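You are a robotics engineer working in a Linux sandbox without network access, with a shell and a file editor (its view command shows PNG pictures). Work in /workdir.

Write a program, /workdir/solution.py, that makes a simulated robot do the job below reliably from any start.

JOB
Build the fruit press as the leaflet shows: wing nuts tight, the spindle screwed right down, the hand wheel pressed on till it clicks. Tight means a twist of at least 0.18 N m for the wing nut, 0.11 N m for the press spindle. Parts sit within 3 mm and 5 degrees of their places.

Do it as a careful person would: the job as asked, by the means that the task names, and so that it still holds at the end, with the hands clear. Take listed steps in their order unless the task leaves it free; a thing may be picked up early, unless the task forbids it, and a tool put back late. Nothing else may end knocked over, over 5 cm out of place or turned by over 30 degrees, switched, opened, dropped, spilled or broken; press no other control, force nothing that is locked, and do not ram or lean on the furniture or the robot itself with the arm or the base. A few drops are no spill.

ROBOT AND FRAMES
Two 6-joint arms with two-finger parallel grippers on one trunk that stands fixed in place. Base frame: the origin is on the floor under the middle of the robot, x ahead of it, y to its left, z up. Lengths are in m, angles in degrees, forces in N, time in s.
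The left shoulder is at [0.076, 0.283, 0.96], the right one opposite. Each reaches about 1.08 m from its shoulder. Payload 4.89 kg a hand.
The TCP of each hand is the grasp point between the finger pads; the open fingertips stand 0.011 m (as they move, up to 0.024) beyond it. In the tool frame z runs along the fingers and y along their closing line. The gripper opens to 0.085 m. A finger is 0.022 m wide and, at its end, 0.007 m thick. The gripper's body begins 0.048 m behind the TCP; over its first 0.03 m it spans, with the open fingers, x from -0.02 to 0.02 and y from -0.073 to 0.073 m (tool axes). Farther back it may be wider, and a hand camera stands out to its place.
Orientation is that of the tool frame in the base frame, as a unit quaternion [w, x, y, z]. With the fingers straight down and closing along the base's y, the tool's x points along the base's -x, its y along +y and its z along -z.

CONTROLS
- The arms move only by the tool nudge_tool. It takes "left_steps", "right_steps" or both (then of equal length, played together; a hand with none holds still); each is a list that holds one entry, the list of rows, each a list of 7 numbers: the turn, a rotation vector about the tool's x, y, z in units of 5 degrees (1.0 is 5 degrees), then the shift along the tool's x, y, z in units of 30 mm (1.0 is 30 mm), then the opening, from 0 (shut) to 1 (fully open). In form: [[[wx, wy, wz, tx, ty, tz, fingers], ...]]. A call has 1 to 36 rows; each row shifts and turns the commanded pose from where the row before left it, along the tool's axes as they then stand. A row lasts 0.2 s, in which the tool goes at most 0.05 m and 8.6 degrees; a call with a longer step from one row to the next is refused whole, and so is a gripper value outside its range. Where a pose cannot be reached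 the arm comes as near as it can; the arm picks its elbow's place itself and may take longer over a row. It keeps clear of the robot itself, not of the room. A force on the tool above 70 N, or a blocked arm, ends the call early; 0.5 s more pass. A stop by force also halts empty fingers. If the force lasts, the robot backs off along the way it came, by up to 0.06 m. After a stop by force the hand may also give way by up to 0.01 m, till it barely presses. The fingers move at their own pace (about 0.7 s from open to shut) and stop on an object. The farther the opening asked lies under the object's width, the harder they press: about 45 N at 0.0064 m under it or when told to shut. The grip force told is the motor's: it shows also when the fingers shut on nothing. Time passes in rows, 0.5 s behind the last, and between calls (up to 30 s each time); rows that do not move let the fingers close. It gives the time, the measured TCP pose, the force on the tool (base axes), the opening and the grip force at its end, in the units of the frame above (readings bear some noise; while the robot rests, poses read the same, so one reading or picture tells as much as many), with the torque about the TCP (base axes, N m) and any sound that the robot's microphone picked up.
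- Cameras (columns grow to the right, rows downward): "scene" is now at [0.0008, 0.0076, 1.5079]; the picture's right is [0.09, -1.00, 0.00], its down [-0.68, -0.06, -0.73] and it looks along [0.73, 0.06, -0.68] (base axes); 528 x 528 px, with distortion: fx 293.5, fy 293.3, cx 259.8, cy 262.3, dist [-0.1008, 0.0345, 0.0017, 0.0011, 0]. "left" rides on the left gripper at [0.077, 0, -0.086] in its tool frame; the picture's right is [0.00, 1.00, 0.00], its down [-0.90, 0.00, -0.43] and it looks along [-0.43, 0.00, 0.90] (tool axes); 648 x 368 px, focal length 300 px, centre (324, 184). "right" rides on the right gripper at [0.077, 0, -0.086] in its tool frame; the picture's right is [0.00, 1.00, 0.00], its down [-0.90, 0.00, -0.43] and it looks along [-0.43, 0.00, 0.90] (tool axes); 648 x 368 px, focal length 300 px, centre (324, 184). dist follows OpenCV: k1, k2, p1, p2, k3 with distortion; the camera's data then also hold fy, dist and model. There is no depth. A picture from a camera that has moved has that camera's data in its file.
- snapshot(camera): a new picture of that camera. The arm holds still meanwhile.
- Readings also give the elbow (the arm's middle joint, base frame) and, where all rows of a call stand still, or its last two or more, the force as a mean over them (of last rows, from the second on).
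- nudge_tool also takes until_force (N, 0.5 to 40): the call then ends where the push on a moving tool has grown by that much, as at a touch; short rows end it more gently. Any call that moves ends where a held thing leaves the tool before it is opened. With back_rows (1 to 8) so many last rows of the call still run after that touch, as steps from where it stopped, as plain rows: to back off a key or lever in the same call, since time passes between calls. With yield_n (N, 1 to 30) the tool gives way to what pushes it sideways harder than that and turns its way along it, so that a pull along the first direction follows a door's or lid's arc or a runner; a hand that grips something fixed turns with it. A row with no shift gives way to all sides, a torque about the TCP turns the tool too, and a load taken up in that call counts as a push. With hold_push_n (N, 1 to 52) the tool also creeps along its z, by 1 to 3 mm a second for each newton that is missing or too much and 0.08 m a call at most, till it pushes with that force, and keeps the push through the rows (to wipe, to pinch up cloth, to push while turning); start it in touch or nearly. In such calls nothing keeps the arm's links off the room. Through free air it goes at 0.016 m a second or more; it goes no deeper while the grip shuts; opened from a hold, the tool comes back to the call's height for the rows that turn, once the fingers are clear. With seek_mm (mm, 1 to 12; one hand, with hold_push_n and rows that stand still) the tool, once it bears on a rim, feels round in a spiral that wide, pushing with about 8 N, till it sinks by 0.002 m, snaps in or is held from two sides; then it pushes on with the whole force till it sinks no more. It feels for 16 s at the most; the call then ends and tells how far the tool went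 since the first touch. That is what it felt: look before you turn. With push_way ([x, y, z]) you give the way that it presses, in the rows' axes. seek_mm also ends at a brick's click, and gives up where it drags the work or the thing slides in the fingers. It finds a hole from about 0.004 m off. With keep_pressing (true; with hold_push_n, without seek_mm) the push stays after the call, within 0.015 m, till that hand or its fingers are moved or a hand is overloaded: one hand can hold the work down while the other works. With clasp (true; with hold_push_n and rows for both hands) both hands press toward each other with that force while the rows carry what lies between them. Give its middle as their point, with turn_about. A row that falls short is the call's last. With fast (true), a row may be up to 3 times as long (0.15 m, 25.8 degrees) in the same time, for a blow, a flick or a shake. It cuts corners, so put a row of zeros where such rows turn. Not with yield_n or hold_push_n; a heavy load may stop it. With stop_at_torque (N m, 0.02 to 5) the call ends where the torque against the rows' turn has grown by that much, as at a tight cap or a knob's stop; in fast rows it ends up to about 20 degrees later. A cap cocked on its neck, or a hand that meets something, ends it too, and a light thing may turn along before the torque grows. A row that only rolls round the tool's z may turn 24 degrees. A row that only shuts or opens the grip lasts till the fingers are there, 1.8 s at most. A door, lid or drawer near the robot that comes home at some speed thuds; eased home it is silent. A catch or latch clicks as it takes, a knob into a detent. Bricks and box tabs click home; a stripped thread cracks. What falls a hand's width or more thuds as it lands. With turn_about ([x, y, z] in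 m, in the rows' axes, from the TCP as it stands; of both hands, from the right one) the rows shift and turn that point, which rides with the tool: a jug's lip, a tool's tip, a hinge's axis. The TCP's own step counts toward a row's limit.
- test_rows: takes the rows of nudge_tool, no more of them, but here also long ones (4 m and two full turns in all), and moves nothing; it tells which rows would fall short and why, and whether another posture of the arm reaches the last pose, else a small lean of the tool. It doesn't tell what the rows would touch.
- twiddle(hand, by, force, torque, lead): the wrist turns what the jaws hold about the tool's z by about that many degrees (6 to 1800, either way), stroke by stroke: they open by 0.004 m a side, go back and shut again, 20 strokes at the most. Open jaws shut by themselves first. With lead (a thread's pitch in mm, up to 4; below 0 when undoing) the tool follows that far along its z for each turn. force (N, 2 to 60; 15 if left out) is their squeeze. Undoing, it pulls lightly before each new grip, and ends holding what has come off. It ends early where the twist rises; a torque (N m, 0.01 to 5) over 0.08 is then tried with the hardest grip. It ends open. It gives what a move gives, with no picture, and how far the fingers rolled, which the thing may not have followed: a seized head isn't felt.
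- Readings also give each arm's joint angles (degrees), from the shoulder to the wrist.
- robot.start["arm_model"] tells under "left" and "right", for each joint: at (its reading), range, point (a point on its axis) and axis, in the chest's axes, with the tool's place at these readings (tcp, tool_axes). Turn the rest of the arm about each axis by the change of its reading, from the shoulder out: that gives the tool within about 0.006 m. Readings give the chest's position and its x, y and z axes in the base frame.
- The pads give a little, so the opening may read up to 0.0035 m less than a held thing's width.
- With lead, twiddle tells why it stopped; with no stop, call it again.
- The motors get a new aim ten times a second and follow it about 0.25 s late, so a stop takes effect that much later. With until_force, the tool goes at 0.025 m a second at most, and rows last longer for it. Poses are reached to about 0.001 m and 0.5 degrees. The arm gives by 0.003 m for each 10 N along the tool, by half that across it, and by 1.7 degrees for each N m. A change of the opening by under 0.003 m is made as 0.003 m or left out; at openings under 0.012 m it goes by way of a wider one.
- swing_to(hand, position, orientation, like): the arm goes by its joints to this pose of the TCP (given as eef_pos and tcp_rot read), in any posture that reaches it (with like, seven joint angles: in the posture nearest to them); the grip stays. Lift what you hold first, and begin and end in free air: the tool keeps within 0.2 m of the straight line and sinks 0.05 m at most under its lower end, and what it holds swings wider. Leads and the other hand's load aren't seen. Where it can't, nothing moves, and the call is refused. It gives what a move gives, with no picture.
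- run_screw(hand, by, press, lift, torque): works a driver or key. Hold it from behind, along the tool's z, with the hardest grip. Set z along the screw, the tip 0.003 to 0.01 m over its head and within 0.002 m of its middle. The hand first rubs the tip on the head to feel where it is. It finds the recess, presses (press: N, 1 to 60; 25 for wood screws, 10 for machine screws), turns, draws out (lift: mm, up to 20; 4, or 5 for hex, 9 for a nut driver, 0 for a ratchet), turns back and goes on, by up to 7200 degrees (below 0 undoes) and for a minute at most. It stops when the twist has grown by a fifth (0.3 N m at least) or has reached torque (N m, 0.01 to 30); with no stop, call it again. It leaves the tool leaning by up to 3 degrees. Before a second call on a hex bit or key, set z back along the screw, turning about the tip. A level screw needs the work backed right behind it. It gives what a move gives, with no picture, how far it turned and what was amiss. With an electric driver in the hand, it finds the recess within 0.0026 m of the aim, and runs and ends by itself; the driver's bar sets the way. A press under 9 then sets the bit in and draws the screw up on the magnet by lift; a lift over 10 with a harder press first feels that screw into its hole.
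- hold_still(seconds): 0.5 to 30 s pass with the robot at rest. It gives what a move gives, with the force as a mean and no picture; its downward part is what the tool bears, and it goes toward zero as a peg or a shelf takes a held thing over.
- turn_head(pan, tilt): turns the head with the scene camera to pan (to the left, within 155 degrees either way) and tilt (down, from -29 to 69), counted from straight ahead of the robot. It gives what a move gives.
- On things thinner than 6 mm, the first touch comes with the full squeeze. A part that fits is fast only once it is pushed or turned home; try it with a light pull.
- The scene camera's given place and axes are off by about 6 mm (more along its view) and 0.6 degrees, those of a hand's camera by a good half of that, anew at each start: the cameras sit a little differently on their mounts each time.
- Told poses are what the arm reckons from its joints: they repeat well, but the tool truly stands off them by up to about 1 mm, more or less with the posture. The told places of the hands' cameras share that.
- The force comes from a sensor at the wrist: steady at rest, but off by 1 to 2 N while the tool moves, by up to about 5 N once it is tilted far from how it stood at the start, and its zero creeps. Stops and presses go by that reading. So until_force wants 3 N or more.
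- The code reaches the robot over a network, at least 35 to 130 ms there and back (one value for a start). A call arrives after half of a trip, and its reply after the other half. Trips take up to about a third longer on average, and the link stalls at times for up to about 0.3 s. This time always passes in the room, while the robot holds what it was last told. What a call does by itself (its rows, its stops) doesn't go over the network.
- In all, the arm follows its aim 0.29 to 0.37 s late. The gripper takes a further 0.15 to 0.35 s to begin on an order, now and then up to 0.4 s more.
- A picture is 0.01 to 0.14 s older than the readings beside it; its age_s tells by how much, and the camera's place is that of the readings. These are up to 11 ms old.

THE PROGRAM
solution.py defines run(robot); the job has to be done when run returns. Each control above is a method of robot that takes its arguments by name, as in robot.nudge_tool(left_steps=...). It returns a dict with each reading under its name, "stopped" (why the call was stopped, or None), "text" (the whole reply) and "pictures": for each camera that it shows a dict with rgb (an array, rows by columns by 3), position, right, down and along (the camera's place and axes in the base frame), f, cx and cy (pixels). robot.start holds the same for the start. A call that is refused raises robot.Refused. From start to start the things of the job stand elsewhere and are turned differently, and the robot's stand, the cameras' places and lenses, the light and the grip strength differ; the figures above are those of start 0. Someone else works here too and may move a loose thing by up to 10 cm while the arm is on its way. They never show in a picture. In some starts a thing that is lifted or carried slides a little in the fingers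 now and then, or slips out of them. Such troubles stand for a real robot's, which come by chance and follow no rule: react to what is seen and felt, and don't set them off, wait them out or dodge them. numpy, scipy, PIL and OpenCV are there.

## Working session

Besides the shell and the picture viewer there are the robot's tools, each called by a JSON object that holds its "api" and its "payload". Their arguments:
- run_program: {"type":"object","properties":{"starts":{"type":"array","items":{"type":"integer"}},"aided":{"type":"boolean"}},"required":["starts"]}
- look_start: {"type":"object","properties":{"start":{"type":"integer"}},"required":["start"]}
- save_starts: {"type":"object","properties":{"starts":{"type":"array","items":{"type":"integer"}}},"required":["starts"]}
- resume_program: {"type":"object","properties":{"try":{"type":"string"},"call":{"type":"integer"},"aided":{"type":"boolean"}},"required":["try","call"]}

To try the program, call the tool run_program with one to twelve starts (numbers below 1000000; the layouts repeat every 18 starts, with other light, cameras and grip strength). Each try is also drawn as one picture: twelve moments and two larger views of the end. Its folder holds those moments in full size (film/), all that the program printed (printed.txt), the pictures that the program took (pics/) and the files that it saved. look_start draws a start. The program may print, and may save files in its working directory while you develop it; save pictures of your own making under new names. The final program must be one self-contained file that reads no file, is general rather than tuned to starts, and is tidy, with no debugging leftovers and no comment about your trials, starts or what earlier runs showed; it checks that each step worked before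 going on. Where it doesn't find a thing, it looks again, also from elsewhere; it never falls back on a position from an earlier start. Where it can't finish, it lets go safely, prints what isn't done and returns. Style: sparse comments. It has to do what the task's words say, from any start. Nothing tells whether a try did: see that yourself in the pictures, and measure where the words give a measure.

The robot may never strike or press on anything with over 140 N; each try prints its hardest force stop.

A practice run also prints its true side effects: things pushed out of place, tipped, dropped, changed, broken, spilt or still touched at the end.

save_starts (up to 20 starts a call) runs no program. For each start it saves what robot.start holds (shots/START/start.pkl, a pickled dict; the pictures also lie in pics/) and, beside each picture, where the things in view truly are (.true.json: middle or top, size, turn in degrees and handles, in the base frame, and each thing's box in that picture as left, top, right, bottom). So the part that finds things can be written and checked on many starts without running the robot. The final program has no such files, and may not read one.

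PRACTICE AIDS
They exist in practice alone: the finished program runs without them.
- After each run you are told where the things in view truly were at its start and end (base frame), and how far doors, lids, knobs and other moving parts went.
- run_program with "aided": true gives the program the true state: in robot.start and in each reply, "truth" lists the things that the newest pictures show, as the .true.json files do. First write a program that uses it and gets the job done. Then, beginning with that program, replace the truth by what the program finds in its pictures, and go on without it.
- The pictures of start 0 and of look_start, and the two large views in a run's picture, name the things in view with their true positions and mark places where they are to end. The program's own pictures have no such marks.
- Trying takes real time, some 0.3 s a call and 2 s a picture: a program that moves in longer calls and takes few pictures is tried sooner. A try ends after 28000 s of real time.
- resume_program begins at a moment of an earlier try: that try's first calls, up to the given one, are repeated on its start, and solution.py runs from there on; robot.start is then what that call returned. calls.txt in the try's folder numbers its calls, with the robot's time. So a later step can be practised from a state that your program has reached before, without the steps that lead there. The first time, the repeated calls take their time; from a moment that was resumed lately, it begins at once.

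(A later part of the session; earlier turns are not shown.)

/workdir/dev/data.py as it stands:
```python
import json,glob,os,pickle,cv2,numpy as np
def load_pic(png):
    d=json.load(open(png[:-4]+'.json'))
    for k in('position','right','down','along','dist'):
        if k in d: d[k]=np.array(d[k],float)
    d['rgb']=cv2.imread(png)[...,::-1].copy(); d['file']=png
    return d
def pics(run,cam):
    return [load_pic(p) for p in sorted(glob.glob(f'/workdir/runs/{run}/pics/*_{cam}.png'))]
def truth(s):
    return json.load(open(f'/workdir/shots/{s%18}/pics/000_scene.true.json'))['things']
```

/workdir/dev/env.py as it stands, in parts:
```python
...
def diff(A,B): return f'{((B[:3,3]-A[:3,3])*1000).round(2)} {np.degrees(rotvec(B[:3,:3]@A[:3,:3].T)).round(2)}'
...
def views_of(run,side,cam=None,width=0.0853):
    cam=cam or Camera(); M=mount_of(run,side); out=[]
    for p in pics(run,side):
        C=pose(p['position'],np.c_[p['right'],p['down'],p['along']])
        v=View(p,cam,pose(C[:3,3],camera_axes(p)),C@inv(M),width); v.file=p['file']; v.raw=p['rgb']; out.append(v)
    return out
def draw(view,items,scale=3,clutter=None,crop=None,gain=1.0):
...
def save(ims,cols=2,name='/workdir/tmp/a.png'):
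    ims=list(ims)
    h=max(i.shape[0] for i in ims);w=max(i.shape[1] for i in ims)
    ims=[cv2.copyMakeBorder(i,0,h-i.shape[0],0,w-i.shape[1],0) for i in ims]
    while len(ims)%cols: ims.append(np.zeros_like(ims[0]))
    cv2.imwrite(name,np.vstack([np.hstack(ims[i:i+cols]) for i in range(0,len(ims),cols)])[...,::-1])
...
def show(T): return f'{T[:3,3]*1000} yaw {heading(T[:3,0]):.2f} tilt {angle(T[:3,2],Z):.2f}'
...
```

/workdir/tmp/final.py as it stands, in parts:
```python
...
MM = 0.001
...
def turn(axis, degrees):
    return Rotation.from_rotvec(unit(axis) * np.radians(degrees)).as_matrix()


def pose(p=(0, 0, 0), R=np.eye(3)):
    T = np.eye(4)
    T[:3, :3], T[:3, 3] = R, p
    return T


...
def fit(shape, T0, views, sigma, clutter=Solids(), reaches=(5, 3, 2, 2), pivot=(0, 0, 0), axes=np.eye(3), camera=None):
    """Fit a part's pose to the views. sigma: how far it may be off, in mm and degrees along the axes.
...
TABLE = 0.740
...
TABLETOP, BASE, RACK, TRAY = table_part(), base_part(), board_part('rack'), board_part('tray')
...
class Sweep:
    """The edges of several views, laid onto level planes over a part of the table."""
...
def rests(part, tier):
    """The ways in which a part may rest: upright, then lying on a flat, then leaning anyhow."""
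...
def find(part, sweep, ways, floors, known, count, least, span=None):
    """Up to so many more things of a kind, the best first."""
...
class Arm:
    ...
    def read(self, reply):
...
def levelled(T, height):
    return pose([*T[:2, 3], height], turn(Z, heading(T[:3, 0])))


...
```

```bash
cd /workdir; cat src/60_cell.py; cat runs/033_start107/printed.txt
```

```text
# ---------------------------------------------------------------- moving about and looking

SURE, LIKELY, HINT = 0.46, 0.36, 0.28
ARM_RADIUS, LOOSE_HEIGHT = 0.055, 0.12
COUNTS = {TABLETOP: 1, RACK: 1, TRAY: 1, LEAFLET: 1, HOOP: 1, CROSSBAR: 1, STRAINER: 1, PLATE: 1, WHEEL: 1, TUBE: 2,
          SPINDLE: 1, STAVE: 10, NUT: 2}
LEFT_SIDE = (RACK, LEAFLET, HOOP, TUBE, STAVE)
FLOORS = TABLE + np.array([0, 10, 22, 30]) * MM


def slab(top):
    return Solids([[1.1, 0, top - 0.1, *np.eye(3).ravel(), 0.6, 1.2, 0.1, -1]])


def levelled(T, height):
    return pose([*T[:2, 3], height], turn(Z, heading(T[:3, 0])))


def backed(T, by):
    return shifted(T, -by * T[:3, 2])


class Cell:
    """The two arms and what is known of the table."""

    def __init__(self, robot):
        self.arms = self.left, self.right = Arm(robot, 'left'), Arm(robot, 'right')
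        self.things, self.base, self.busy = [], None, None
        self.surveyed, self.unseen = False, 0.2
        self.rolls = {arm: itertools.cycle([(140, -10), (70, -90), (20, -140)]) for arm in self.arms}

    def clutter(self, *without):
        return solids_of(thing for thing in self.things if thing not in without)

    def loose(self, part):
        return [thing for thing in self.things if thing.part is part and not thing.built]

    def missing(self, part):
        return COUNTS[part] - sum(thing is not None and thing.part is part
                                  for thing in self.things + [arm.held for arm in self.arms])

    def room(self, arm, T, clutter, enough, opening=None):
        """The free room round the arm, its hand and its load at a pose."""
        _, pads, rest = hand_model(round((arm.width if arm.held or opening is None else opening) / MM))
        points = [pads, rest] + ([apply(arm.hold, arm.held.part.skin)] if arm.held else [])
        return min(clutter.room(apply(T, np.vstack(points)), enough),
                   clutter.room(arm.posture(T)[2], enough + ARM_RADIUS) - ARM_RADIUS)

    def lowest(self, arm, T):
        return self.room(arm, T, slab(TABLE), 1.0)

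    def routes(self, arm, goal):
        """Ways to the goal as three legs: up, over and down."""
        luck = np.random.default_rng(0)
        for k in range(60):
            height = self.unseen + (0.02 + 0.025 * k if k < 9 else luck.uniform(0.02, 0.22))
            ends = [shifted(T, Z * max(0, height - self.lowest(arm, T))) for T in (arm.aim, goal)]
            if k >= 9:
                ends = [shifted(T, luck.normal(0, 0.03, 3) * [1, 1, 0]) for T in ends]
            stops = [arm.aim, *ends, goal]
            lean = 30 if k < 9 else luck.choice([0, 15, 30, 45])
            yield [[arm.within_reach(T, lean) for T in arm.between(A, B, 0.02)] for A, B in zip(stops, stops[1:])]

    def travel(self, arm, goal, opening=FULL):
        """Go over everything to the goal; empty fingers take the opening while they are up there."""
        if self.busy not in (None, arm):
            self.park(self.busy)
        self.busy = arm
        known = self.clutter() + slab(TABLE)
        everything = known + slab(TABLE + self.unseen)
        start, end = (self.room(arm, T, known, 12 * MM, width) - 1.5 * MM for T, width in ((arm.aim, None), (goal, opening)))
        for up, over, down in self.routes(arm, goal):
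            legs = ((over, everything, 11 * MM, opening), (over[:10], everything, 11 * MM, None),
                    (up, known, start, None), (down, known, end, opening))
            if all(self.room(arm, T, clutter, 12 * MM, width) >= need for leg, clutter, need, width in legs for T in leg):
                break
        else:
            raise Mishap('no free way for the arm')
        up, over = (leg + leg[-1:] if len(leg) > 1 or not np.allclose(leg[0], arm.aim) else [] for leg in (up, over))
        if arm.held:
            arm.go(up + over or [arm.aim])
            arm.go(down, until_force=7)
            return
        if opening > arm.width + 5 * MM:
            arm.go(up or [arm.aim])
            up = []
        arm.opening = opening
        arm.go(up + over + down)

    def park(self, arm):
        spot = arm.rolled(np.array([0.46, 0.52, 1.22]) * arm.mirror, -Z, 0)
        self.travel(arm, spot)
        if gap(arm.T, spot) > 0.05:
            raise Mishap(f'the {arm.side} arm could not be drawn aside')
        self.busy = None

    def viewpoint(self, arm, point, roll, distance, lean):
        ray = turn(Y, -19) @ Z
        clutter = self.clutter() + slab(TABLE + self.unseen)
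        for more, farther in sorted(itertools.product(range(0, 61, 4), range(0, 300, 15)), key=lambda k: 5 * k[0] + k[1]):
            z = turn(np.cross(arm.outward(point), Z), min(lean + more, 62)) @ -Z
            T = pose(point)
            for _ in range(3):
                T = arm.rolled(T[:3, 3], z, roll)
                T[:3, 3] = point - T[:3, :3] @ (arm.mount[:3, 3] + ray * (distance + farther * MM))
            if arm.posture(T)[0] > 8 * MM and self.room(arm, T, clutter, 15 * MM, FULL) >= 15 * MM:
                return T
        return None

    def view(self, arm, point, roll, distance=0.27, lean=0):
        """A list with a picture of the point, or an empty one where the arm can't get one."""
        T = self.viewpoint(arm, np.array(point), roll, distance, lean)
        if T is None:
            return []
        self.travel(arm, T)
        view = arm.look()
        if arm.held:
            view.fingers += arm.held.part.shape.solids.moved(view.tool @ arm.hold)
        return [view]

    def views_round(self, arm, point, rolls, distance=0.24):
        rolls = sorted(rolls, reverse=arm.posture(arm.aim)[1] > 0)
        return [view for roll in rolls for view in self.view(arm, point, roll, distance)]

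    def nearest(self, point):
        return self.left if point[1] > -0.06 else self.right

    def move_base(self, T):
        shift = T @ inv(self.base.T)
        for thing in self.things:
            if thing.built:
                thing.T = shift @ thing.T
        self.base.T = T

    def find_base(self):
        views = []
        for arm, x, ys in ((self.left, 0.8, (0.25, 0.1, -0.05)), (self.left, 0.95, (0.0, 0.2, 0.4)), (self.right, 0.8, (-0.1, -0.3))):
            views += [view for y in ys for view in self.view(arm, (x, y, TABLE), 0, 0.4)]
            sweep = Sweep(views, (0.55, -0.45), (1.1, 0.5), 1.5 * MM)
            for thing in find(BASE, sweep, rests(BASE, 0), [TABLE], [], 1, 0.25, (-90, 90)):
                log('base', show(thing.T), thing.score)  #dbg
                return thing
        raise Mishap('the base was not found')

    def relocate_base(self):
        """Find the base anew, with what stands in it."""
        press = Part('press', joined([thing for thing in self.things if thing.built], self.base.T), green, BASE.paint / MM)
        here, yaw = self.base.middle, heading(self.base.T[:3, 0])
        self.unseen = max(LOOSE_HEIGHT, press.skin[:, 2].max() + 0.01)
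        views = self.views_round(self.busy or self.left, here, (-130, -45, 45, 130), 0.35)
        self.unseen = LOOSE_HEIGHT
        sweep = Sweep(views, here - 0.25, here + 0.25, 1.5 * MM)
        for found in find(press, sweep, rests(press, 0), [TABLE], [], 1, 0.25, (yaw - 45, yaw + 45)):
            log('relocated', diff(self.base.T, found.T), found.score)  #dbg
            self.move_base(levelled(found.T, TABLE))
            self.left.base = self.right.base = self.base.T
            return
        raise Mishap('the base was not found again')

    def calibrate(self, arm):
        """Fit the camera's mounting to pictures of the base from all sides."""
        middle = apply(self.base.T, 0.06 * Z)
        views = [view for roll, distance, lean in ((-10, 0.2, 0), (-85, 0.32, 25), (-160, 0.2, 10), (160, 0.3, 0), (80, 0.2, 20))
                 for view in self.view(arm, middle, roll, distance, lean)]
        found = fit(BASE.shape, levelled(self.base.T, TABLE), views, (6, 6, 0.1, 0.02, 0.02, 2),
                    reaches=(10, 8, 5, 3, 2, 2, 2), camera=arm.camera)
        log('calib', arm.side, show(found.T), f'{found.score:.2f}', diff(np.eye(4), arm.camera.fix))  #dbg
        if found.score < 0.35:
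            raise Mishap('the base was not seen clearly')
        arm.base = found.T
        self.move_base(found.T)
        return views

    def area(self, arm):
        return np.sort([self.base.T[:3, 3] + np.array(corner) * arm.mirror
                        for corner in ((-0.27, -0.1, 0), (0.42, 0.66, 0))], axis=0)

    def scan(self, arm, rolls):
        """Pictures of the arm's side of the table."""
        places = [(0.13, 0.07), (0.13, 0.27), (0.08, 0.45), (-0.11, 0.45), (-0.11, 0.27), (-0.11, 0.08)]
        return [view for k, roll in enumerate(rolls) for x, y in places[::(-1) ** k]
                for view in self.view(arm, self.base.T[:3, 3] + np.array([x, y, 0.05]) * arm.mirror, roll, 0.28)]

    def confirm(self, thing, earlier=()):
        """Take a closer look at something that was seen faintly."""
        part, middle = thing.part, thing.middle
        views = self.views_round(self.nearest(middle), middle, (-160, -70, 20, 110), 0.18)
        views = [view.without(self.things) for view in views + best_views(earlier, thing.top, 2, self.clutter())]
        if len(views) < 2:
            return None
        tight, loose = (settle(part, thing.T, views, self.clutter(), *how) for how in ((), (5, (8, 6, 4, 3, 2, 2), 15)))
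        best = loose if loose.score > tight.score + 0.04 or not possible(tight, self.things) else tight
        best.score *= possible(best, self.things)
        sweep = Sweep(views, middle - part.radius - 0.035, middle + part.radius + 0.035)
        foot = thing.T[2, 3] - part.foot(thing.T[:3, :3])
        floors = FLOORS if foot < FLOORS[-1] + 5 * MM else foot + np.array([-6, 0, 6]) * MM
        for tier in range(3):
            if best.score < 0.55:
                best = (find(part, sweep, rests(part, tier), floors, self.things, 1, best.score + 0.04) or [best])[0]
        log('  confirm', part.name, show(best.T), f'{best.score:.2f}', versus(part, best.T))  #dbg
        return best if best.score > (LIKELY if best.upright > 0.99 or part is NUT else SURE - 0.04) else None

    def renew(self, thing):
        """Find out how a thing has come to rest."""
        self.things.remove(thing)
        thing = self.confirm(thing)
        self.things += [thing] if thing else []

    def detect(self, parts, views, area, tiers, doubt=True, floors=None):
        """Add the missing things of these kinds that the views show."""
        for tier, part in itertools.product(tiers, parts):
            if not self.missing(part) or tier and not part.grips:
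                continue
            sweep = Sweep([view.without(self.things) for view in views] if doubt else views, *area)
            usual = FLOORS[:1 if not part.grips else 4 if part is CROSSBAR or tier == 1 else 2]
            for thing in find(part, sweep, rests(part, tier), usual if floors is None else floors, self.things,
                              self.missing(part) + doubt, HINT if doubt or not part.grips else SURE,
                              (-4, 4) if part is TABLETOP else None if part.grips else (-25, 25)):
                log('  found', tier, part.name, show(thing.T), f'{thing.score:.2f}')  #dbg
                if self.missing(part) and possible(thing, self.things):
                    thing = self.confirm(thing, views) if part.grips and (thing.score < SURE or thing.upright < 0.99) else thing
                    self.things += [thing] if thing else []

    def survey_side(self, arm, views=()):
        """Forget the loose things on the arm's side, and find them anew."""
        area = self.area(arm)
        views = [*views, *self.scan(arm, next(self.rolls[arm]))]
        self.things = [thing for thing in self.things if thing.built or thing.part is TABLETOP
                       or (thing.middle[1] > self.base.T[1, 3]) != (arm is self.left)]
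        parts = [part for part in COUNTS
                 if (part in LEFT_SIDE) == (arm is self.left) or part is TABLETOP or part.grips and self.surveyed]
        self.detect(parts, views, area, [0], False)
        self.detect(parts, views, area, range(3))

    def look_again(self, part, place):
        """Survey the side on which something went amiss, and search for a part that isn't found so."""
        self.survey_side(self.left if place[1] > self.base.T[1, 3] else self.right)
        if self.missing(part):
            self.search(part, place)

    def survey(self):
        self.park(self.right)
        self.park(self.left)
        self.base = self.find_base()
        self.base.built, self.things = True, [self.base]
        views = {arm: self.calibrate(arm) for arm in self.arms}
        self.unseen = LOOSE_HEIGHT
        for arm in (self.right, self.left):
            self.survey_side(arm, views[arm])
        self.surveyed = True

    def search(self, part, near=None):
        """Look for missing things of a kind: round a place, then on the press, then all over the table."""
        before, press = self.missing(part), self.base.T[:3, 3]
        spots = [(press + 0.08 * Z, 0.11, TABLE + np.arange(0.038, 0.195, 0.012))]
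        if near is not None:
            spots.insert(0, (np.r_[max(near[0], press[0] - 0.15), near[1], TABLE + 0.04], 0.2, None))
        for spot, half, floors in spots:
            if self.missing(part) == before:
                views = self.views_round(self.nearest(spot), spot, (-150, -90, -30, 30, 90, 150), 1.5 * half + 0.03)
                self.detect([part], views, (spot - half, spot + half), range(3), floors=floors)
        for rolls, arm in itertools.product(((70, -90), (170, 10, -140)), self.arms[::1 if part in LEFT_SIDE else -1]):
            if self.missing(part) < before or self.loose(part):
                return
            self.detect([part], self.scan(arm, rolls), self.area(arm), range(3))
Stopped: the base was not seen clearly.
Not done: strainer, stave, stave, stave, stave, stave, stave, stave, stave, stave, stave, plate, hoop, spacer tube, spacer tube, crossbar, wing nut, wing nut, spindle, hand wheel
```

```bash
cd /workdir; cat > tmp/c2.py <<'E'
exec(open('/workdir/dev/env.py').read())
run='033_start107'
V=views_of(run,'left'); print([v.file.split('/')[-1][:3] for v in V][:14])
F=V[1:4]
sweep = Sweep(F, (0.55, -0.45), (1.1, 0.5), 1.5 * MM)
t=time.time()
res=find(BASE, sweep, rests(BASE, 0), [TABLE], [], 1, 0.25, (-90, 90))
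for th in res: print('found',show(th.T),th.score,time.time()-t)
C=V[4:9]
th=res[0]
f=fit(BASE.shape, levelled(th.T, TABLE), C, (6, 6, 0.1, 0.02, 0.02, 2), reaches=(10, 8, 5, 3, 2, 2, 2), camera=C[0].camera)
print('calib',show(f.T),f.score,diff(np.eye(4),C[0].camera.fix))
ims=[draw(v,[(BASE.shape,f.T)],1.5) for v in C[:4]]
save(ims,2)
C[0].camera.fix=np.eye(4)
R=turn(Z,-3); T=pose(np.r_[0.759,0.063,.74]+R@[.0125,0,0],R)
f=fit(BASE.shape, T, C, (6, 6, 0.1, 0.02, 0.02, 2), reaches=(10, 8, 5, 3, 2, 2, 2), camera=C[0].camera)
print('from truth',show(f.T),f.score,diff(np.eye(4),C[0].camera.fix))
E
python tmp/c2.py; grep -n "def find" -A70 src/*.py | head -170
```

```text
['000', '006', '008', '011', '013', '016', '018', '022', '025', '032', '034', '037', '039', '042']
found [759.7522  66.5347 743.4649] yaw -2.63 tilt 0.95 0.6166841243503276 0.9493649005889893
calib [762.7419  67.6167 740.0079] yaw -2.32 tilt 0.00 0.2696332654852644 [-1.53 -1.51  1.05] [-0.38  0.24 -0.34]
from truth [769.8656  62.4103 739.7844] yaw -2.77 tilt 0.02 0.7999117529774292 [-2.78  7.59  5.2 ] [-0.12  0.18  0.  ]
src/40_find.py:198:def find(part, sweep, ways, floors, known, count, least, span=None):
src/40_find.py-199-    """Up to so many more things of a kind, the best first."""
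src/40_find.py-200-    clutter, loosely = solids_of(known), len(ways) > 5
src/40_find.py-201-    guesses = (guess for guess in sweep.peaks(part, ways, floors, span) if possible(guess, known, (4.5 + 2 * loosely) * MM))
src/40_find.py-202-    guesses = [settle(part, guess.T, sweep.views, clutter, *(4, (5, 3, 2, 2), 10) * loosely)
src/40_find.py-203-               for guess in itertools.islice(guesses, (14 if part.grips else 1) + 4 * count)]
src/40_find.py-204-    found = []
src/40_find.py-205-    for thing in sorted(guesses, key=lambda thing: -thing.score):
src/40_find.py-206-        if thing.score > 0.6 * least and len(found) < count and possible(thing, known + found, 4.5 * MM):
src/40_find.py-207-            clutter = solids_of(known + found)
src/40_find.py-208-            loose = settle(part, thing.T, sweep.views, clutter, 4, (7, 5, 3, 2, 2), 12 if part.grips else 1)
src/40_find.py-209-            thing = loose if loose.score > max(thing.score + 0.05, least + 0.08) else thing
src/40_find.py-210-            if thing.score > least and possible(thing, known + found):
src/40_find.py-211-                found.append(thing)
src/40_find.py-212-    return found
--
src/60_cell.py:137:    def find_base(self):
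src/60_cell.py-138-        views = []
src/60_cell.py-139-        for arm, x, ys in ((self.left, 0.8, (0.25, 0.1, -0.05)), (self.left, 0.95, (0.0, 0.2, 0.4)), (self.right, 0.8, (-0.1, -0.3))):
src/60_cell.py-140-            views += [view for y in ys for view in self.view(arm, (x, y, TABLE), 0, 0.4)]
src/60_cell.py-141-            sweep = Sweep(views, (0.55, -0.45), (1.1, 0.5), 1.5 * MM)
src/60_cell.py-142-            for thing in find(BASE, sweep, rests(BASE, 0), [TABLE], [], 1, 0.25, (-90, 90)):
src/60_cell.py-143-                log('base', show(thing.T), thing.score)  #dbg
src/60_cell.py-144-                return thing
src/60_cell.py-145-        raise Mishap('the base was not found')
src/60_cell.py-146-
src/60_cell.py-147-    def relocate_base(self):
src/60_cell.py-148-        """Find the base anew, with what stands in it."""
src/60_cell.py-149-        press = Part('press', joined([thing for thing in self.things if thing.built], self.base.T), green, BASE.paint / MM)
src/60_cell.py-150-        here, yaw = self.base.middle, heading(self.base.T[:3, 0])
src/60_cell.py-151-        self.unseen = max(LOOSE_HEIGHT, press.skin[:, 2].max() + 0.01)
src/60_cell.py-152-        views = self.views_round(self.busy or self.left, here, (-130, -45, 45, 130), 0.35)
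src/60_cell.py-153-        self.unseen = LOOSE_HEIGHT
src/60_cell.py-154-        sweep = Sweep(views, here - 0.25, here + 0.25, 1.5 * MM)
src/60_cell.py-155-        for found in find(press, sweep, rests(press, 0), [TABLE], [], 1, 0.25, (yaw - 45, yaw + 45)):
src/60_cell.py-156-            log('relocated', diff(self.base.T, found.T), found.score)  #dbg
src/60_cell.py-157-            self.move_base(levelled(found.T, TABLE))
src/60_cell.py-158-            self.left.base = self.right.base = self.base.T
src/60_cell.py-159-            return
src/60_cell.py-160-        raise Mishap('the base was not found again')
src/60_cell.py-161-
src/60_cell.py-162-    def calibrate(self, arm):
src/60_cell.py-163-        """Fit the camera's mounting to pictures of the base from all sides."""
src/60_cell.py-164-        middle = apply(self.base.T, 0.06 * Z)
src/60_cell.py-165-        views = [view for roll, distance, lean in ((-10, 0.2, 0), (-85, 0.32, 25), (-160, 0.2, 10), (160, 0.3, 0), (80, 0.2, 20))
src/60_cell.py-166-                 for view in self.view(arm, middle, roll, distance, lean)]
src/60_cell.py-167-        found = fit(BASE.shape, levelled(self.base.T, TABLE), views, (6, 6, 0.1, 0.02, 0.02, 2),
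src/60_cell.py-168-                    reaches=(10, 8, 5, 3, 2, 2, 2), camera=arm.camera)
src/60_cell.py-169-        log('calib', arm.side, show(found.T), f'{found.score:.2f}', diff(np.eye(4), arm.camera.fix))  #dbg
src/60_cell.py-170-        if found.score < 0.35:
src/60_cell.py-171-            raise Mishap('the base was not seen clearly')
src/60_cell.py-172-        arm.base = found.T
src/60_cell.py-173-        self.move_base(found.T)
src/60_cell.py-174-        return views
src/60_cell.py-175-
src/60_cell.py-176-    def area(self, arm):
src/60_cell.py-177-        return np.sort([self.base.T[:3, 3] + np.array(corner) * arm.mirror
src/60_cell.py-178-                        for corner in ((-0.27, -0.1, 0), (0.42, 0.66, 0))], axis=0)
src/60_cell.py-179-
src/60_cell.py-180-    def scan(self, arm, rolls):
src/60_cell.py-181-        """Pictures of the arm's side of the table."""
src/60_cell.py-182-        places = [(0.13, 0.07), (0.13, 0.27), (0.08, 0.45), (-0.11, 0.45), (-0.11, 0.27), (-0.11, 0.08)]
src/60_cell.py-183-        return [view for k, roll in enumerate(rolls) for x, y in places[::(-1) ** k]
src/60_cell.py-184-                for view in self.view(arm, self.base.T[:3, 3] + np.array([x, y, 0.05]) * arm.mirror, roll, 0.28)]
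src/60_cell.py-185-
src/60_cell.py-186-    def confirm(self, thing, earlier=()):
src/60_cell.py-187-        """Take a closer look at something that was seen faintly."""
src/60_cell.py-188-        part, middle = thing.part, thing.middle
src/60_cell.py-189-        views = self.views_round(self.nearest(middle), middle, (-160, -70, 20, 110), 0.18)
src/60_cell.py-190-        views = [view.without(self.things) for view in views + best_views(earlier, thing.top, 2, self.clutter())]
src/60_cell.py-191-        if len(views) < 2:
src/60_cell.py-192-            return None
src/60_cell.py-193-        tight, loose = (settle(part, thing.T, views, self.clutter(), *how) for how in ((), (5, (8, 6, 4, 3, 2, 2), 15)))
src/60_cell.py-194-        best = loose if loose.score > tight.score + 0.04 or not possible(tight, self.things) else tight
src/60_cell.py-195-        best.score *= possible(best, self.things)
src/60_cell.py-196-        sweep = Sweep(views, middle - part.radius - 0.035, middle + part.radius + 0.035)
src/60_cell.py-197-        foot = thing.T[2, 3] - part.foot(thing.T[:3, :3])
src/60_cell.py-198-        floors = FLOORS if foot < FLOORS[-1] + 5 * MM else foot + np.array([-6, 0, 6]) * MM
src/60_cell.py-199-        for tier in range(3):
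src/60_cell.py-200-            if best.score < 0.55:
src/60_cell.py-201-                best = (find(part, sweep, rests(part, tier), floors, self.things, 1, best.score + 0.04) or [best])[0]
src/60_cell.py-202-        log('  confirm', part.name, show(best.T), f'{best.score:.2f}', versus(part, best.T))  #dbg
src/60_cell.py-203-        return best if best.score > (LIKELY if best.upright > 0.99 or part is NUT else SURE - 0.04) else None
src/60_cell.py-204-
src/60_cell.py-205-    def renew(self, thing):
src/60_cell.py-206-        """Find out how a thing has come to rest."""
src/60_cell.py-207-        self.things.remove(thing)
```

View /workdir/tmp/a.png

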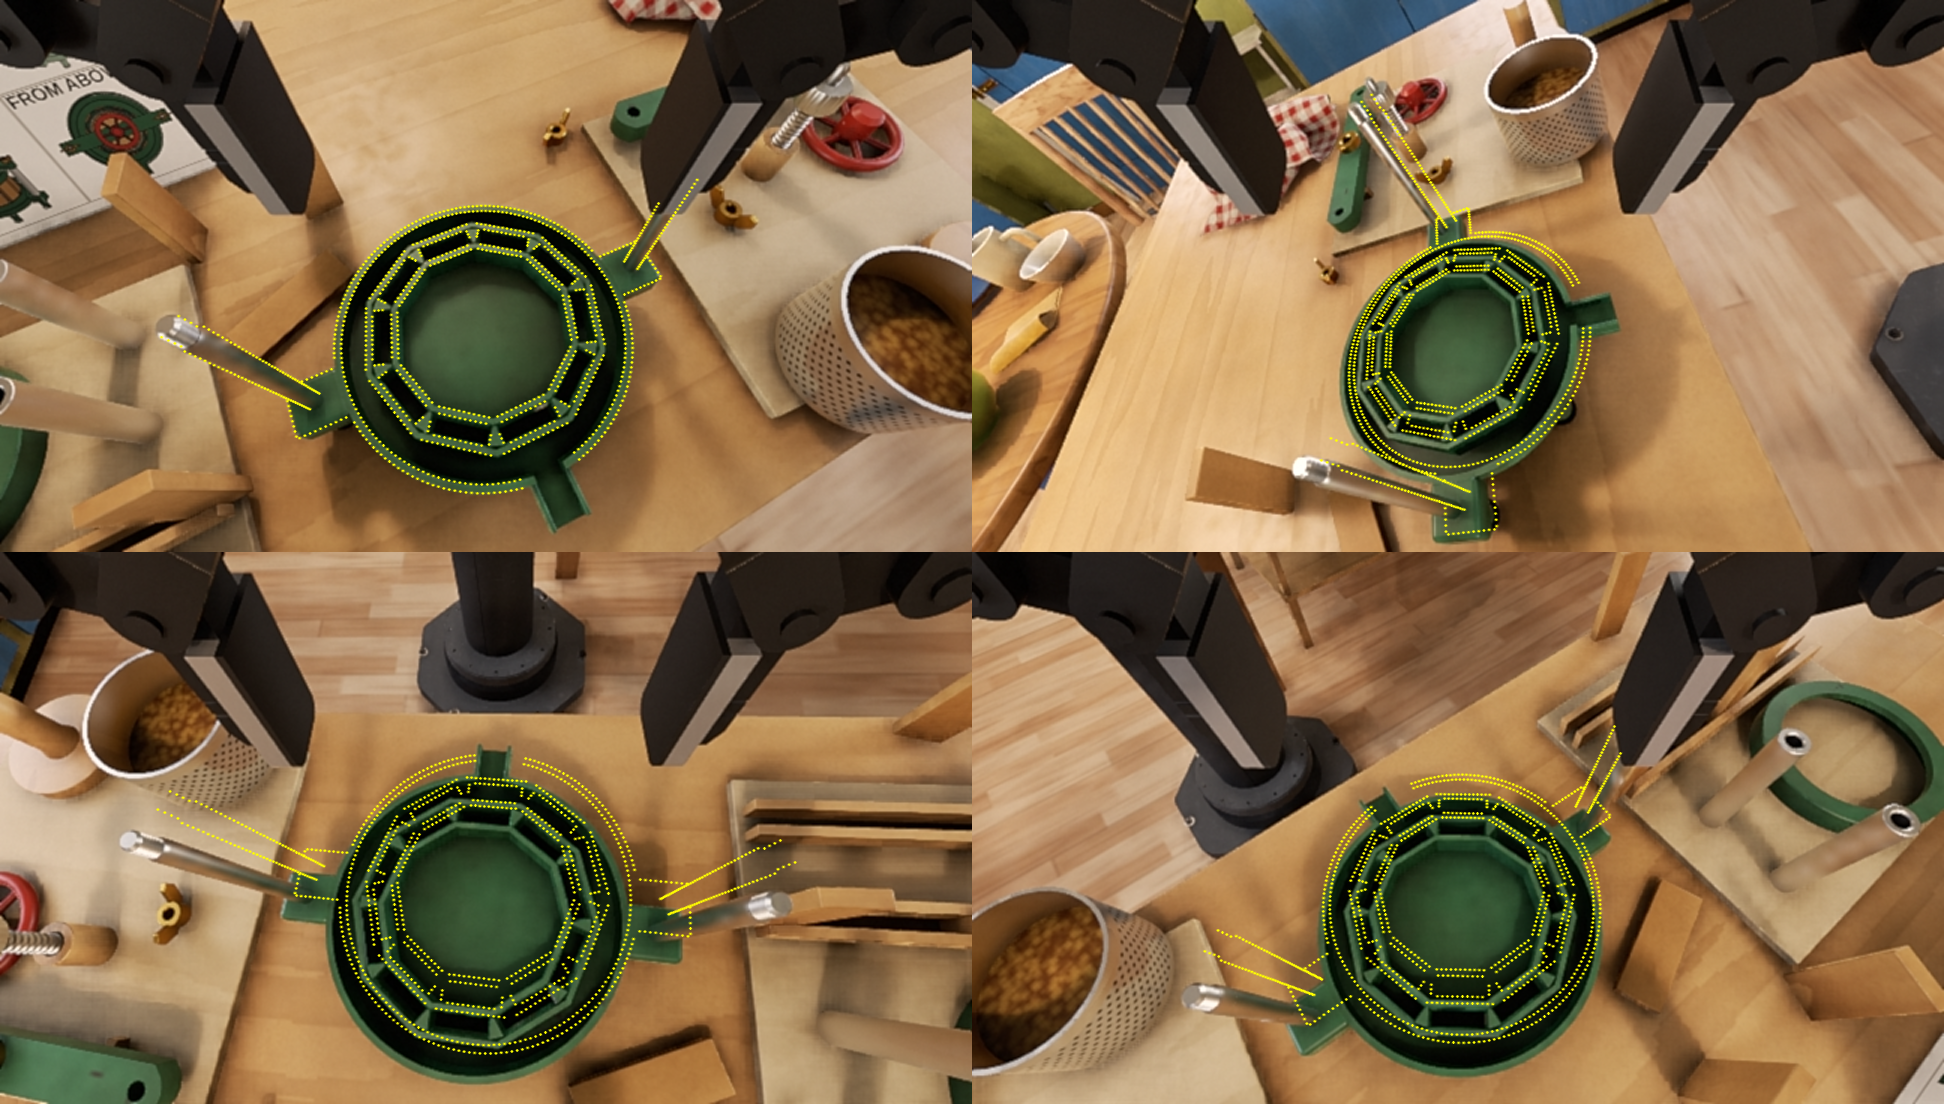

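```bash
cd /workdir; grep -n "^def fit" -A62 src/*.py; grep -n "class Camera" -A22 src/*.py; grep -n "def attempt" -B2 -A30 src/70_job.py; grep -n "def build\|def run" -A45 src/70_job.py | tail -120; grep -h calib runs/03[0-2]*/printed.txt | head -60
```

```text
src/20_vision.py:148:def fit(shape, T0, views, sigma, clutter=Solids(), reaches=(5, 3, 2, 2), pivot=(0, 0, 0), axes=np.eye(3), camera=None):
src/20_vision.py-149-    """Fit a part's pose to the views. sigma: how far it may be off, in mm and degrees along the axes.
src/20_vision.py-150-    With a camera, that camera's mounting is fitted as well."""
src/20_vision.py-151-    sigma = np.r_[np.array(sigma[:3]) * MM, np.radians(sigma[3:])]
src/20_vision.py-152-    if camera:
src/20_vision.py-153-        sigma = np.r_[sigma, [3 * MM] * 3, np.radians([0.35] * 3)]
src/20_vision.py-154-    x = np.zeros(len(sigma))
src/20_vision.py-155-    if camera:
src/20_vision.py-156-        x[6:] = np.r_[camera.fix[:3, 3], rotvec(camera.fix[:3, :3])]
src/20_vision.py-157-    T, about = T0, apply(T0, pivot)
src/20_vision.py-158-    for reach in reaches:
src/20_vision.py-159-        J, r, trust, ways = [], [], [], []
src/20_vision.py-160-        for view in views:
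src/20_vision.py-161-            found = view.match(shape, T, reach, clutter)
src/20_vision.py-162-            if found is None:
src/20_vision.py-163-                continue
src/20_vision.py-164-            points, normal, offset, weight, way = found
src/20_vision.py-165-            g = view.slopes(points, normal)
src/20_vision.py-166-            columns = [g @ axes, np.cross(points - apply(T, pivot), g) @ axes]
src/20_vision.py-167-            if camera:
src/20_vision.py-168-                C = view.T
src/20_vision.py-169-                columns += [-g @ C[:3, :3], -np.cross(points - C[:3, 3], g) @ C[:3, :3]]
src/20_vision.py-170-            J.append(np.hstack(columns))
src/20_vision.py-171-            r.append(offset)
src/20_vision.py-172-            trust.append(weight)
src/20_vision.py-173-            ways.append(way)
src/20_vision.py-174-        if not J:
src/20_vision.py-175-            return Fit(T)
src/20_vision.py-176-        J, r, trust, ways = map(np.concatenate, (J, r, trust, ways))
src/20_vision.py-177-        step = np.zeros(len(x))
src/20_vision.py-178-        for scale in np.geomspace(reach, max(0.5, reach / 6), 6):
src/20_vision.py-179-            w = trust / (1 + ((r - J @ step) / scale) ** 2) ** 2
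src/20_vision.py-180-            H = J.T @ (J * w[:, None]) + np.diag(sigma ** -2.0)
src/20_vision.py-181-            step = np.linalg.solve(H, J.T @ (w * r) - x / sigma ** 2)
src/20_vision.py-182-        x += step
src/20_vision.py-183-        T = pose(about + axes @ x[:3], from_rotvec(axes @ x[3:6])) @ shifted(T0, -about)
src/20_vision.py-184-        if camera:
src/20_vision.py-185-            camera.fix = pose(x[6:9], from_rotvec(x[9:]))
src/20_vision.py-186-    shares = (np.average(trust * np.exp(-((r - J @ step) / px) ** 2), weights=np.bincount(ways)[ways] ** -0.5) for px in (1, 2.2))
src/20_vision.py-187-    return Fit(T, len(r), *shares)
src/20_vision.py:21:class Camera:
src/20_vision.py-22-    """A hand camera; fix is its true pose relative to the told one."""
src/20_vision.py-23-
src/20_vision.py-24-    def __init__(self):
src/20_vision.py-25-        self.fix = np.eye(4)
src/20_vision.py-26-
src/20_vision.py-27-
src/20_vision.py-28-class View:
src/20_vision.py-29-    def __init__(self, picture, camera, told, tool, width):
src/20_vision.py-30-        self.camera, self.told, self.tool = camera, told, tool
src/20_vision.py-31-        self.f, self.centre = picture['f'], np.array([picture['cx'], picture['cy']]) - 0.5
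src/20_vision.py-32-        rgb = cv2.GaussianBlur(picture['rgb'].astype(np.float32), (0, 0), 0.7)
src/20_vision.py-33-        self.rgb, self.size = np.round(rgb).astype(np.uint8), np.array(rgb.shape[1::-1])
src/20_vision.py-34-        self.fresh = np.full(rgb.shape[:2], 255, np.uint8)
src/20_vision.py-35-        self.fingers = hand_model(round(width / MM))[0].moved(tool)
src/20_vision.py-36-        mix = np.array([[0.4, 0.45, 0.15], [0.8, -0.8, 0], [0.3, 0.3, -0.6]], np.float32)
src/20_vision.py-37-        channels = rgb @ mix.T
src/20_vision.py-38-        channels[..., 1:] = cv2.GaussianBlur(channels[..., 1:], (0, 0), 0.7)
src/20_vision.py-39-        level = np.sqrt(cv2.GaussianBlur(channels[..., 0], (0, 0), 4) + 15)[..., None]
src/20_vision.py-40-        gx, gy = cv2.Scharr(channels, -1, 1, 0) / level, cv2.Scharr(channels, -1, 0, 1) / level
src/20_vision.py-41-        grain = np.percentile(np.sqrt((gx ** 2 + gy ** 2).sum(2)), 25)
src/20_vision.py-42-        self.gx, self.gy = packed(gx / (grain + 1)), packed(gy / (grain + 1))
src/20_vision.py-43-
159:    def run_nut(self, seat):
160-        """Drive the nut by its wings with half open fingers till it is tight."""
161-        fork, clear, slack, end = 24 * MM, 56 * MM, 39, 115
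162-        nut, tip = seat.thing, seat.at[:3, 3] + (seat.home + 9 * MM) * Z
163-        arm = self.come_over(tip, clear)
164-        seen = [self.sight(arm, seat)]
165-        while len(seen) < 25 and (len(seen) < 3 or any(seen[-3:])):
166-            T = self.upright(arm, tip, fork)
167-            start = (heading(T[:3, 0]) - heading(nut.T[:3, 0]) + 160) % 180 - 160
168-            arm.roll(start - arm.wound(arm.aim), 22)
169-            arm.go([arm.within_reach(P, 12) for P in arm.between(arm.aim, T @ pose(R=turn(Z, start)), 5 * MM)])
170-            arm.fingers(fork)
171-            idle = arm.torque[2]
172-            stopped = arm.roll(end - start, 12, stop_at_torque=0.1)
173-            while (stopped or arm.torque[2] - idle > 0.1) and arm.torque[2] - idle < NUT_TORQUE and arm.wound(arm.aim) < end + 40:
174-                arm.roll(4, 2)
175-            tight = arm.torque[2] - idle >= NUT_TORQUE
176-            log('  stroke', f'{start:.0f} {arm.wound(arm.aim):.0f} {arm.torque[2] - idle:.2f}', bool(stopped), arm.force)  #dbg
177-            nut.T = pose(nut.T[:3, 3], turn(Z, heading(arm.aim[:3, 0]) + slack))
178-            arm.fingers(clear)
179-            seen.append(self.sight(arm, seat))
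180-            if tight:
181-                self.back_off(arm)
182-                return self.at_home(seat)
183-        raise Mishap('the wing nut does not get tight')
184-
185:    def run_spindle(self, seat):
186-        collar, width = 76 * MM, 29.5 * MM
187-        arm = self.come_over((seat.rest + collar) * Z, 45 * MM)
188-        for _ in range(4):
189-            self.sight(arm, seat)
190-            goal = self.upright(arm, (seat.thing.T[2, 3] - arm.base[2, 3] + collar) * Z, width)
191-            arm.go([arm.within_reach(T, 12) for T in arm.between(arm.aim, goal, 4 * MM)])
192-            stopped = arm.twiddle(by=1800, force=15, torque=SPINDLE_TORQUE, lead=SPINDLE_LEAD)
193-            log('  twiddle', [l[:200] for l in arm.reply['text'].splitlines() if not l.startswith(('left', 'right', 'chest', 'head', 'time'))], arm.force, diff(goal, arm.T))  #dbg
194-            seat.thing.T[2, 3] = max(seat.thing.T[2, 3] + arm.T[2, 3] - goal[2, 3], TABLE + seat.home)
195-            if 'torque' in stopped:
196-                self.back_off(arm)
197-                return self.at_home(seat)
198-        raise Mishap('the spindle does not get tight')
199-
200-    def press_wheel(self, seat):
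201-        """Press on the wheel's cap with shut fingers till it clicks."""
202-        cap = (seat.rest + 29.3 * MM) * Z
203-        arm = self.come_over(cap, 0)
204-        self.check_base(arm, [arm.look()])
205-        arm.go([arm.within_reach(T, 12) for T in arm.between(arm.aim, self.upright(arm, cap + 6 * MM * Z, 0), 5 * MM)])
206-        self.sink(arm, 6 * MM, 4)
207-        for force in (30, 52):
208-            if not self.clicked():
209-                arm.push_down(force)
210-        self.back_off(arm)
211-        arm.fingers(FULL)
212-        seat.thing.T[2, 3] = arm.base[2, 3] + (seat.home if self.clicked() else seat.rest)
213-        return self.at_home(seat) and self.clicked()
214-
215-    def clicked(self):
216-        return any(word in arm.heard for arm in self.arms for word in ('snap', 'click'))
217-
218-    def recover(self, trouble, seat):
219-        """Free the hand, and learn anew where things are."""
220-        log('TROUBLE', repr(trouble))  #dbg
221-        print(f'Trying again: {trouble}.')
222-        arm = self.busy or self.left
223-        thing, place = arm.held, arm.T[:3, 3]
224-        over = thing and thing.part is seat.part and np.linalg.norm((arm.T @ arm.hold - arm.base @ seat.at)[:2, 3]) < 0.03
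225-        if thing and not arm.emptied and not (isinstance(trouble, Slipped) and over and self.height(arm) < seat.mouth + 2 * MM):
226-            self.lift_out(arm, 0.03)
227-            return self.relocate_base() if isinstance(trouble, BaseMoved) else self.put_away(arm)
228-        arm.held = None
229-        arm.fingers(arm.opening or (arm.grip.width if thing else arm.width) + 9 * MM)
230-        if over:
--
263:    def build(self):
264-        self.persist(lambda: self.survey() or True)
265-        checkpoint(self, 'survey')  #dbg
266-        while self.seats:
267-            seat = self.seats[0]
268-            self.persist(lambda: self.complete(seat), seat)
269-            self.seats.pop(0)
270-            checkpoint(self, 20 - len(self.seats))  #dbg
271-
272-    def leave(self):
273-        """Let go of what is held and take the hands away."""
274-        arm = self.busy
275-        if arm is None:
276-            return
277-        if arm.held and not arm.emptied:
278-            self.put_away(arm)
279-        arm.held = None
280-        arm.fingers(max(arm.opening, arm.width + 9 * MM))
281-        self.park(arm)
282-
283-
284:def run(robot):
285-    job = Job(robot)
286-    for stage in (job.build, job.leave):
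287-        try:
288-            stage()
289-        except job.troubles as trouble:
290-            print(f'Stopped: {trouble}.')
291-    if job.seats:
292-        print('Not done:', ', '.join(seat.part.name for seat in job.seats))
293-    else:
294-        print('The press is built.')
```

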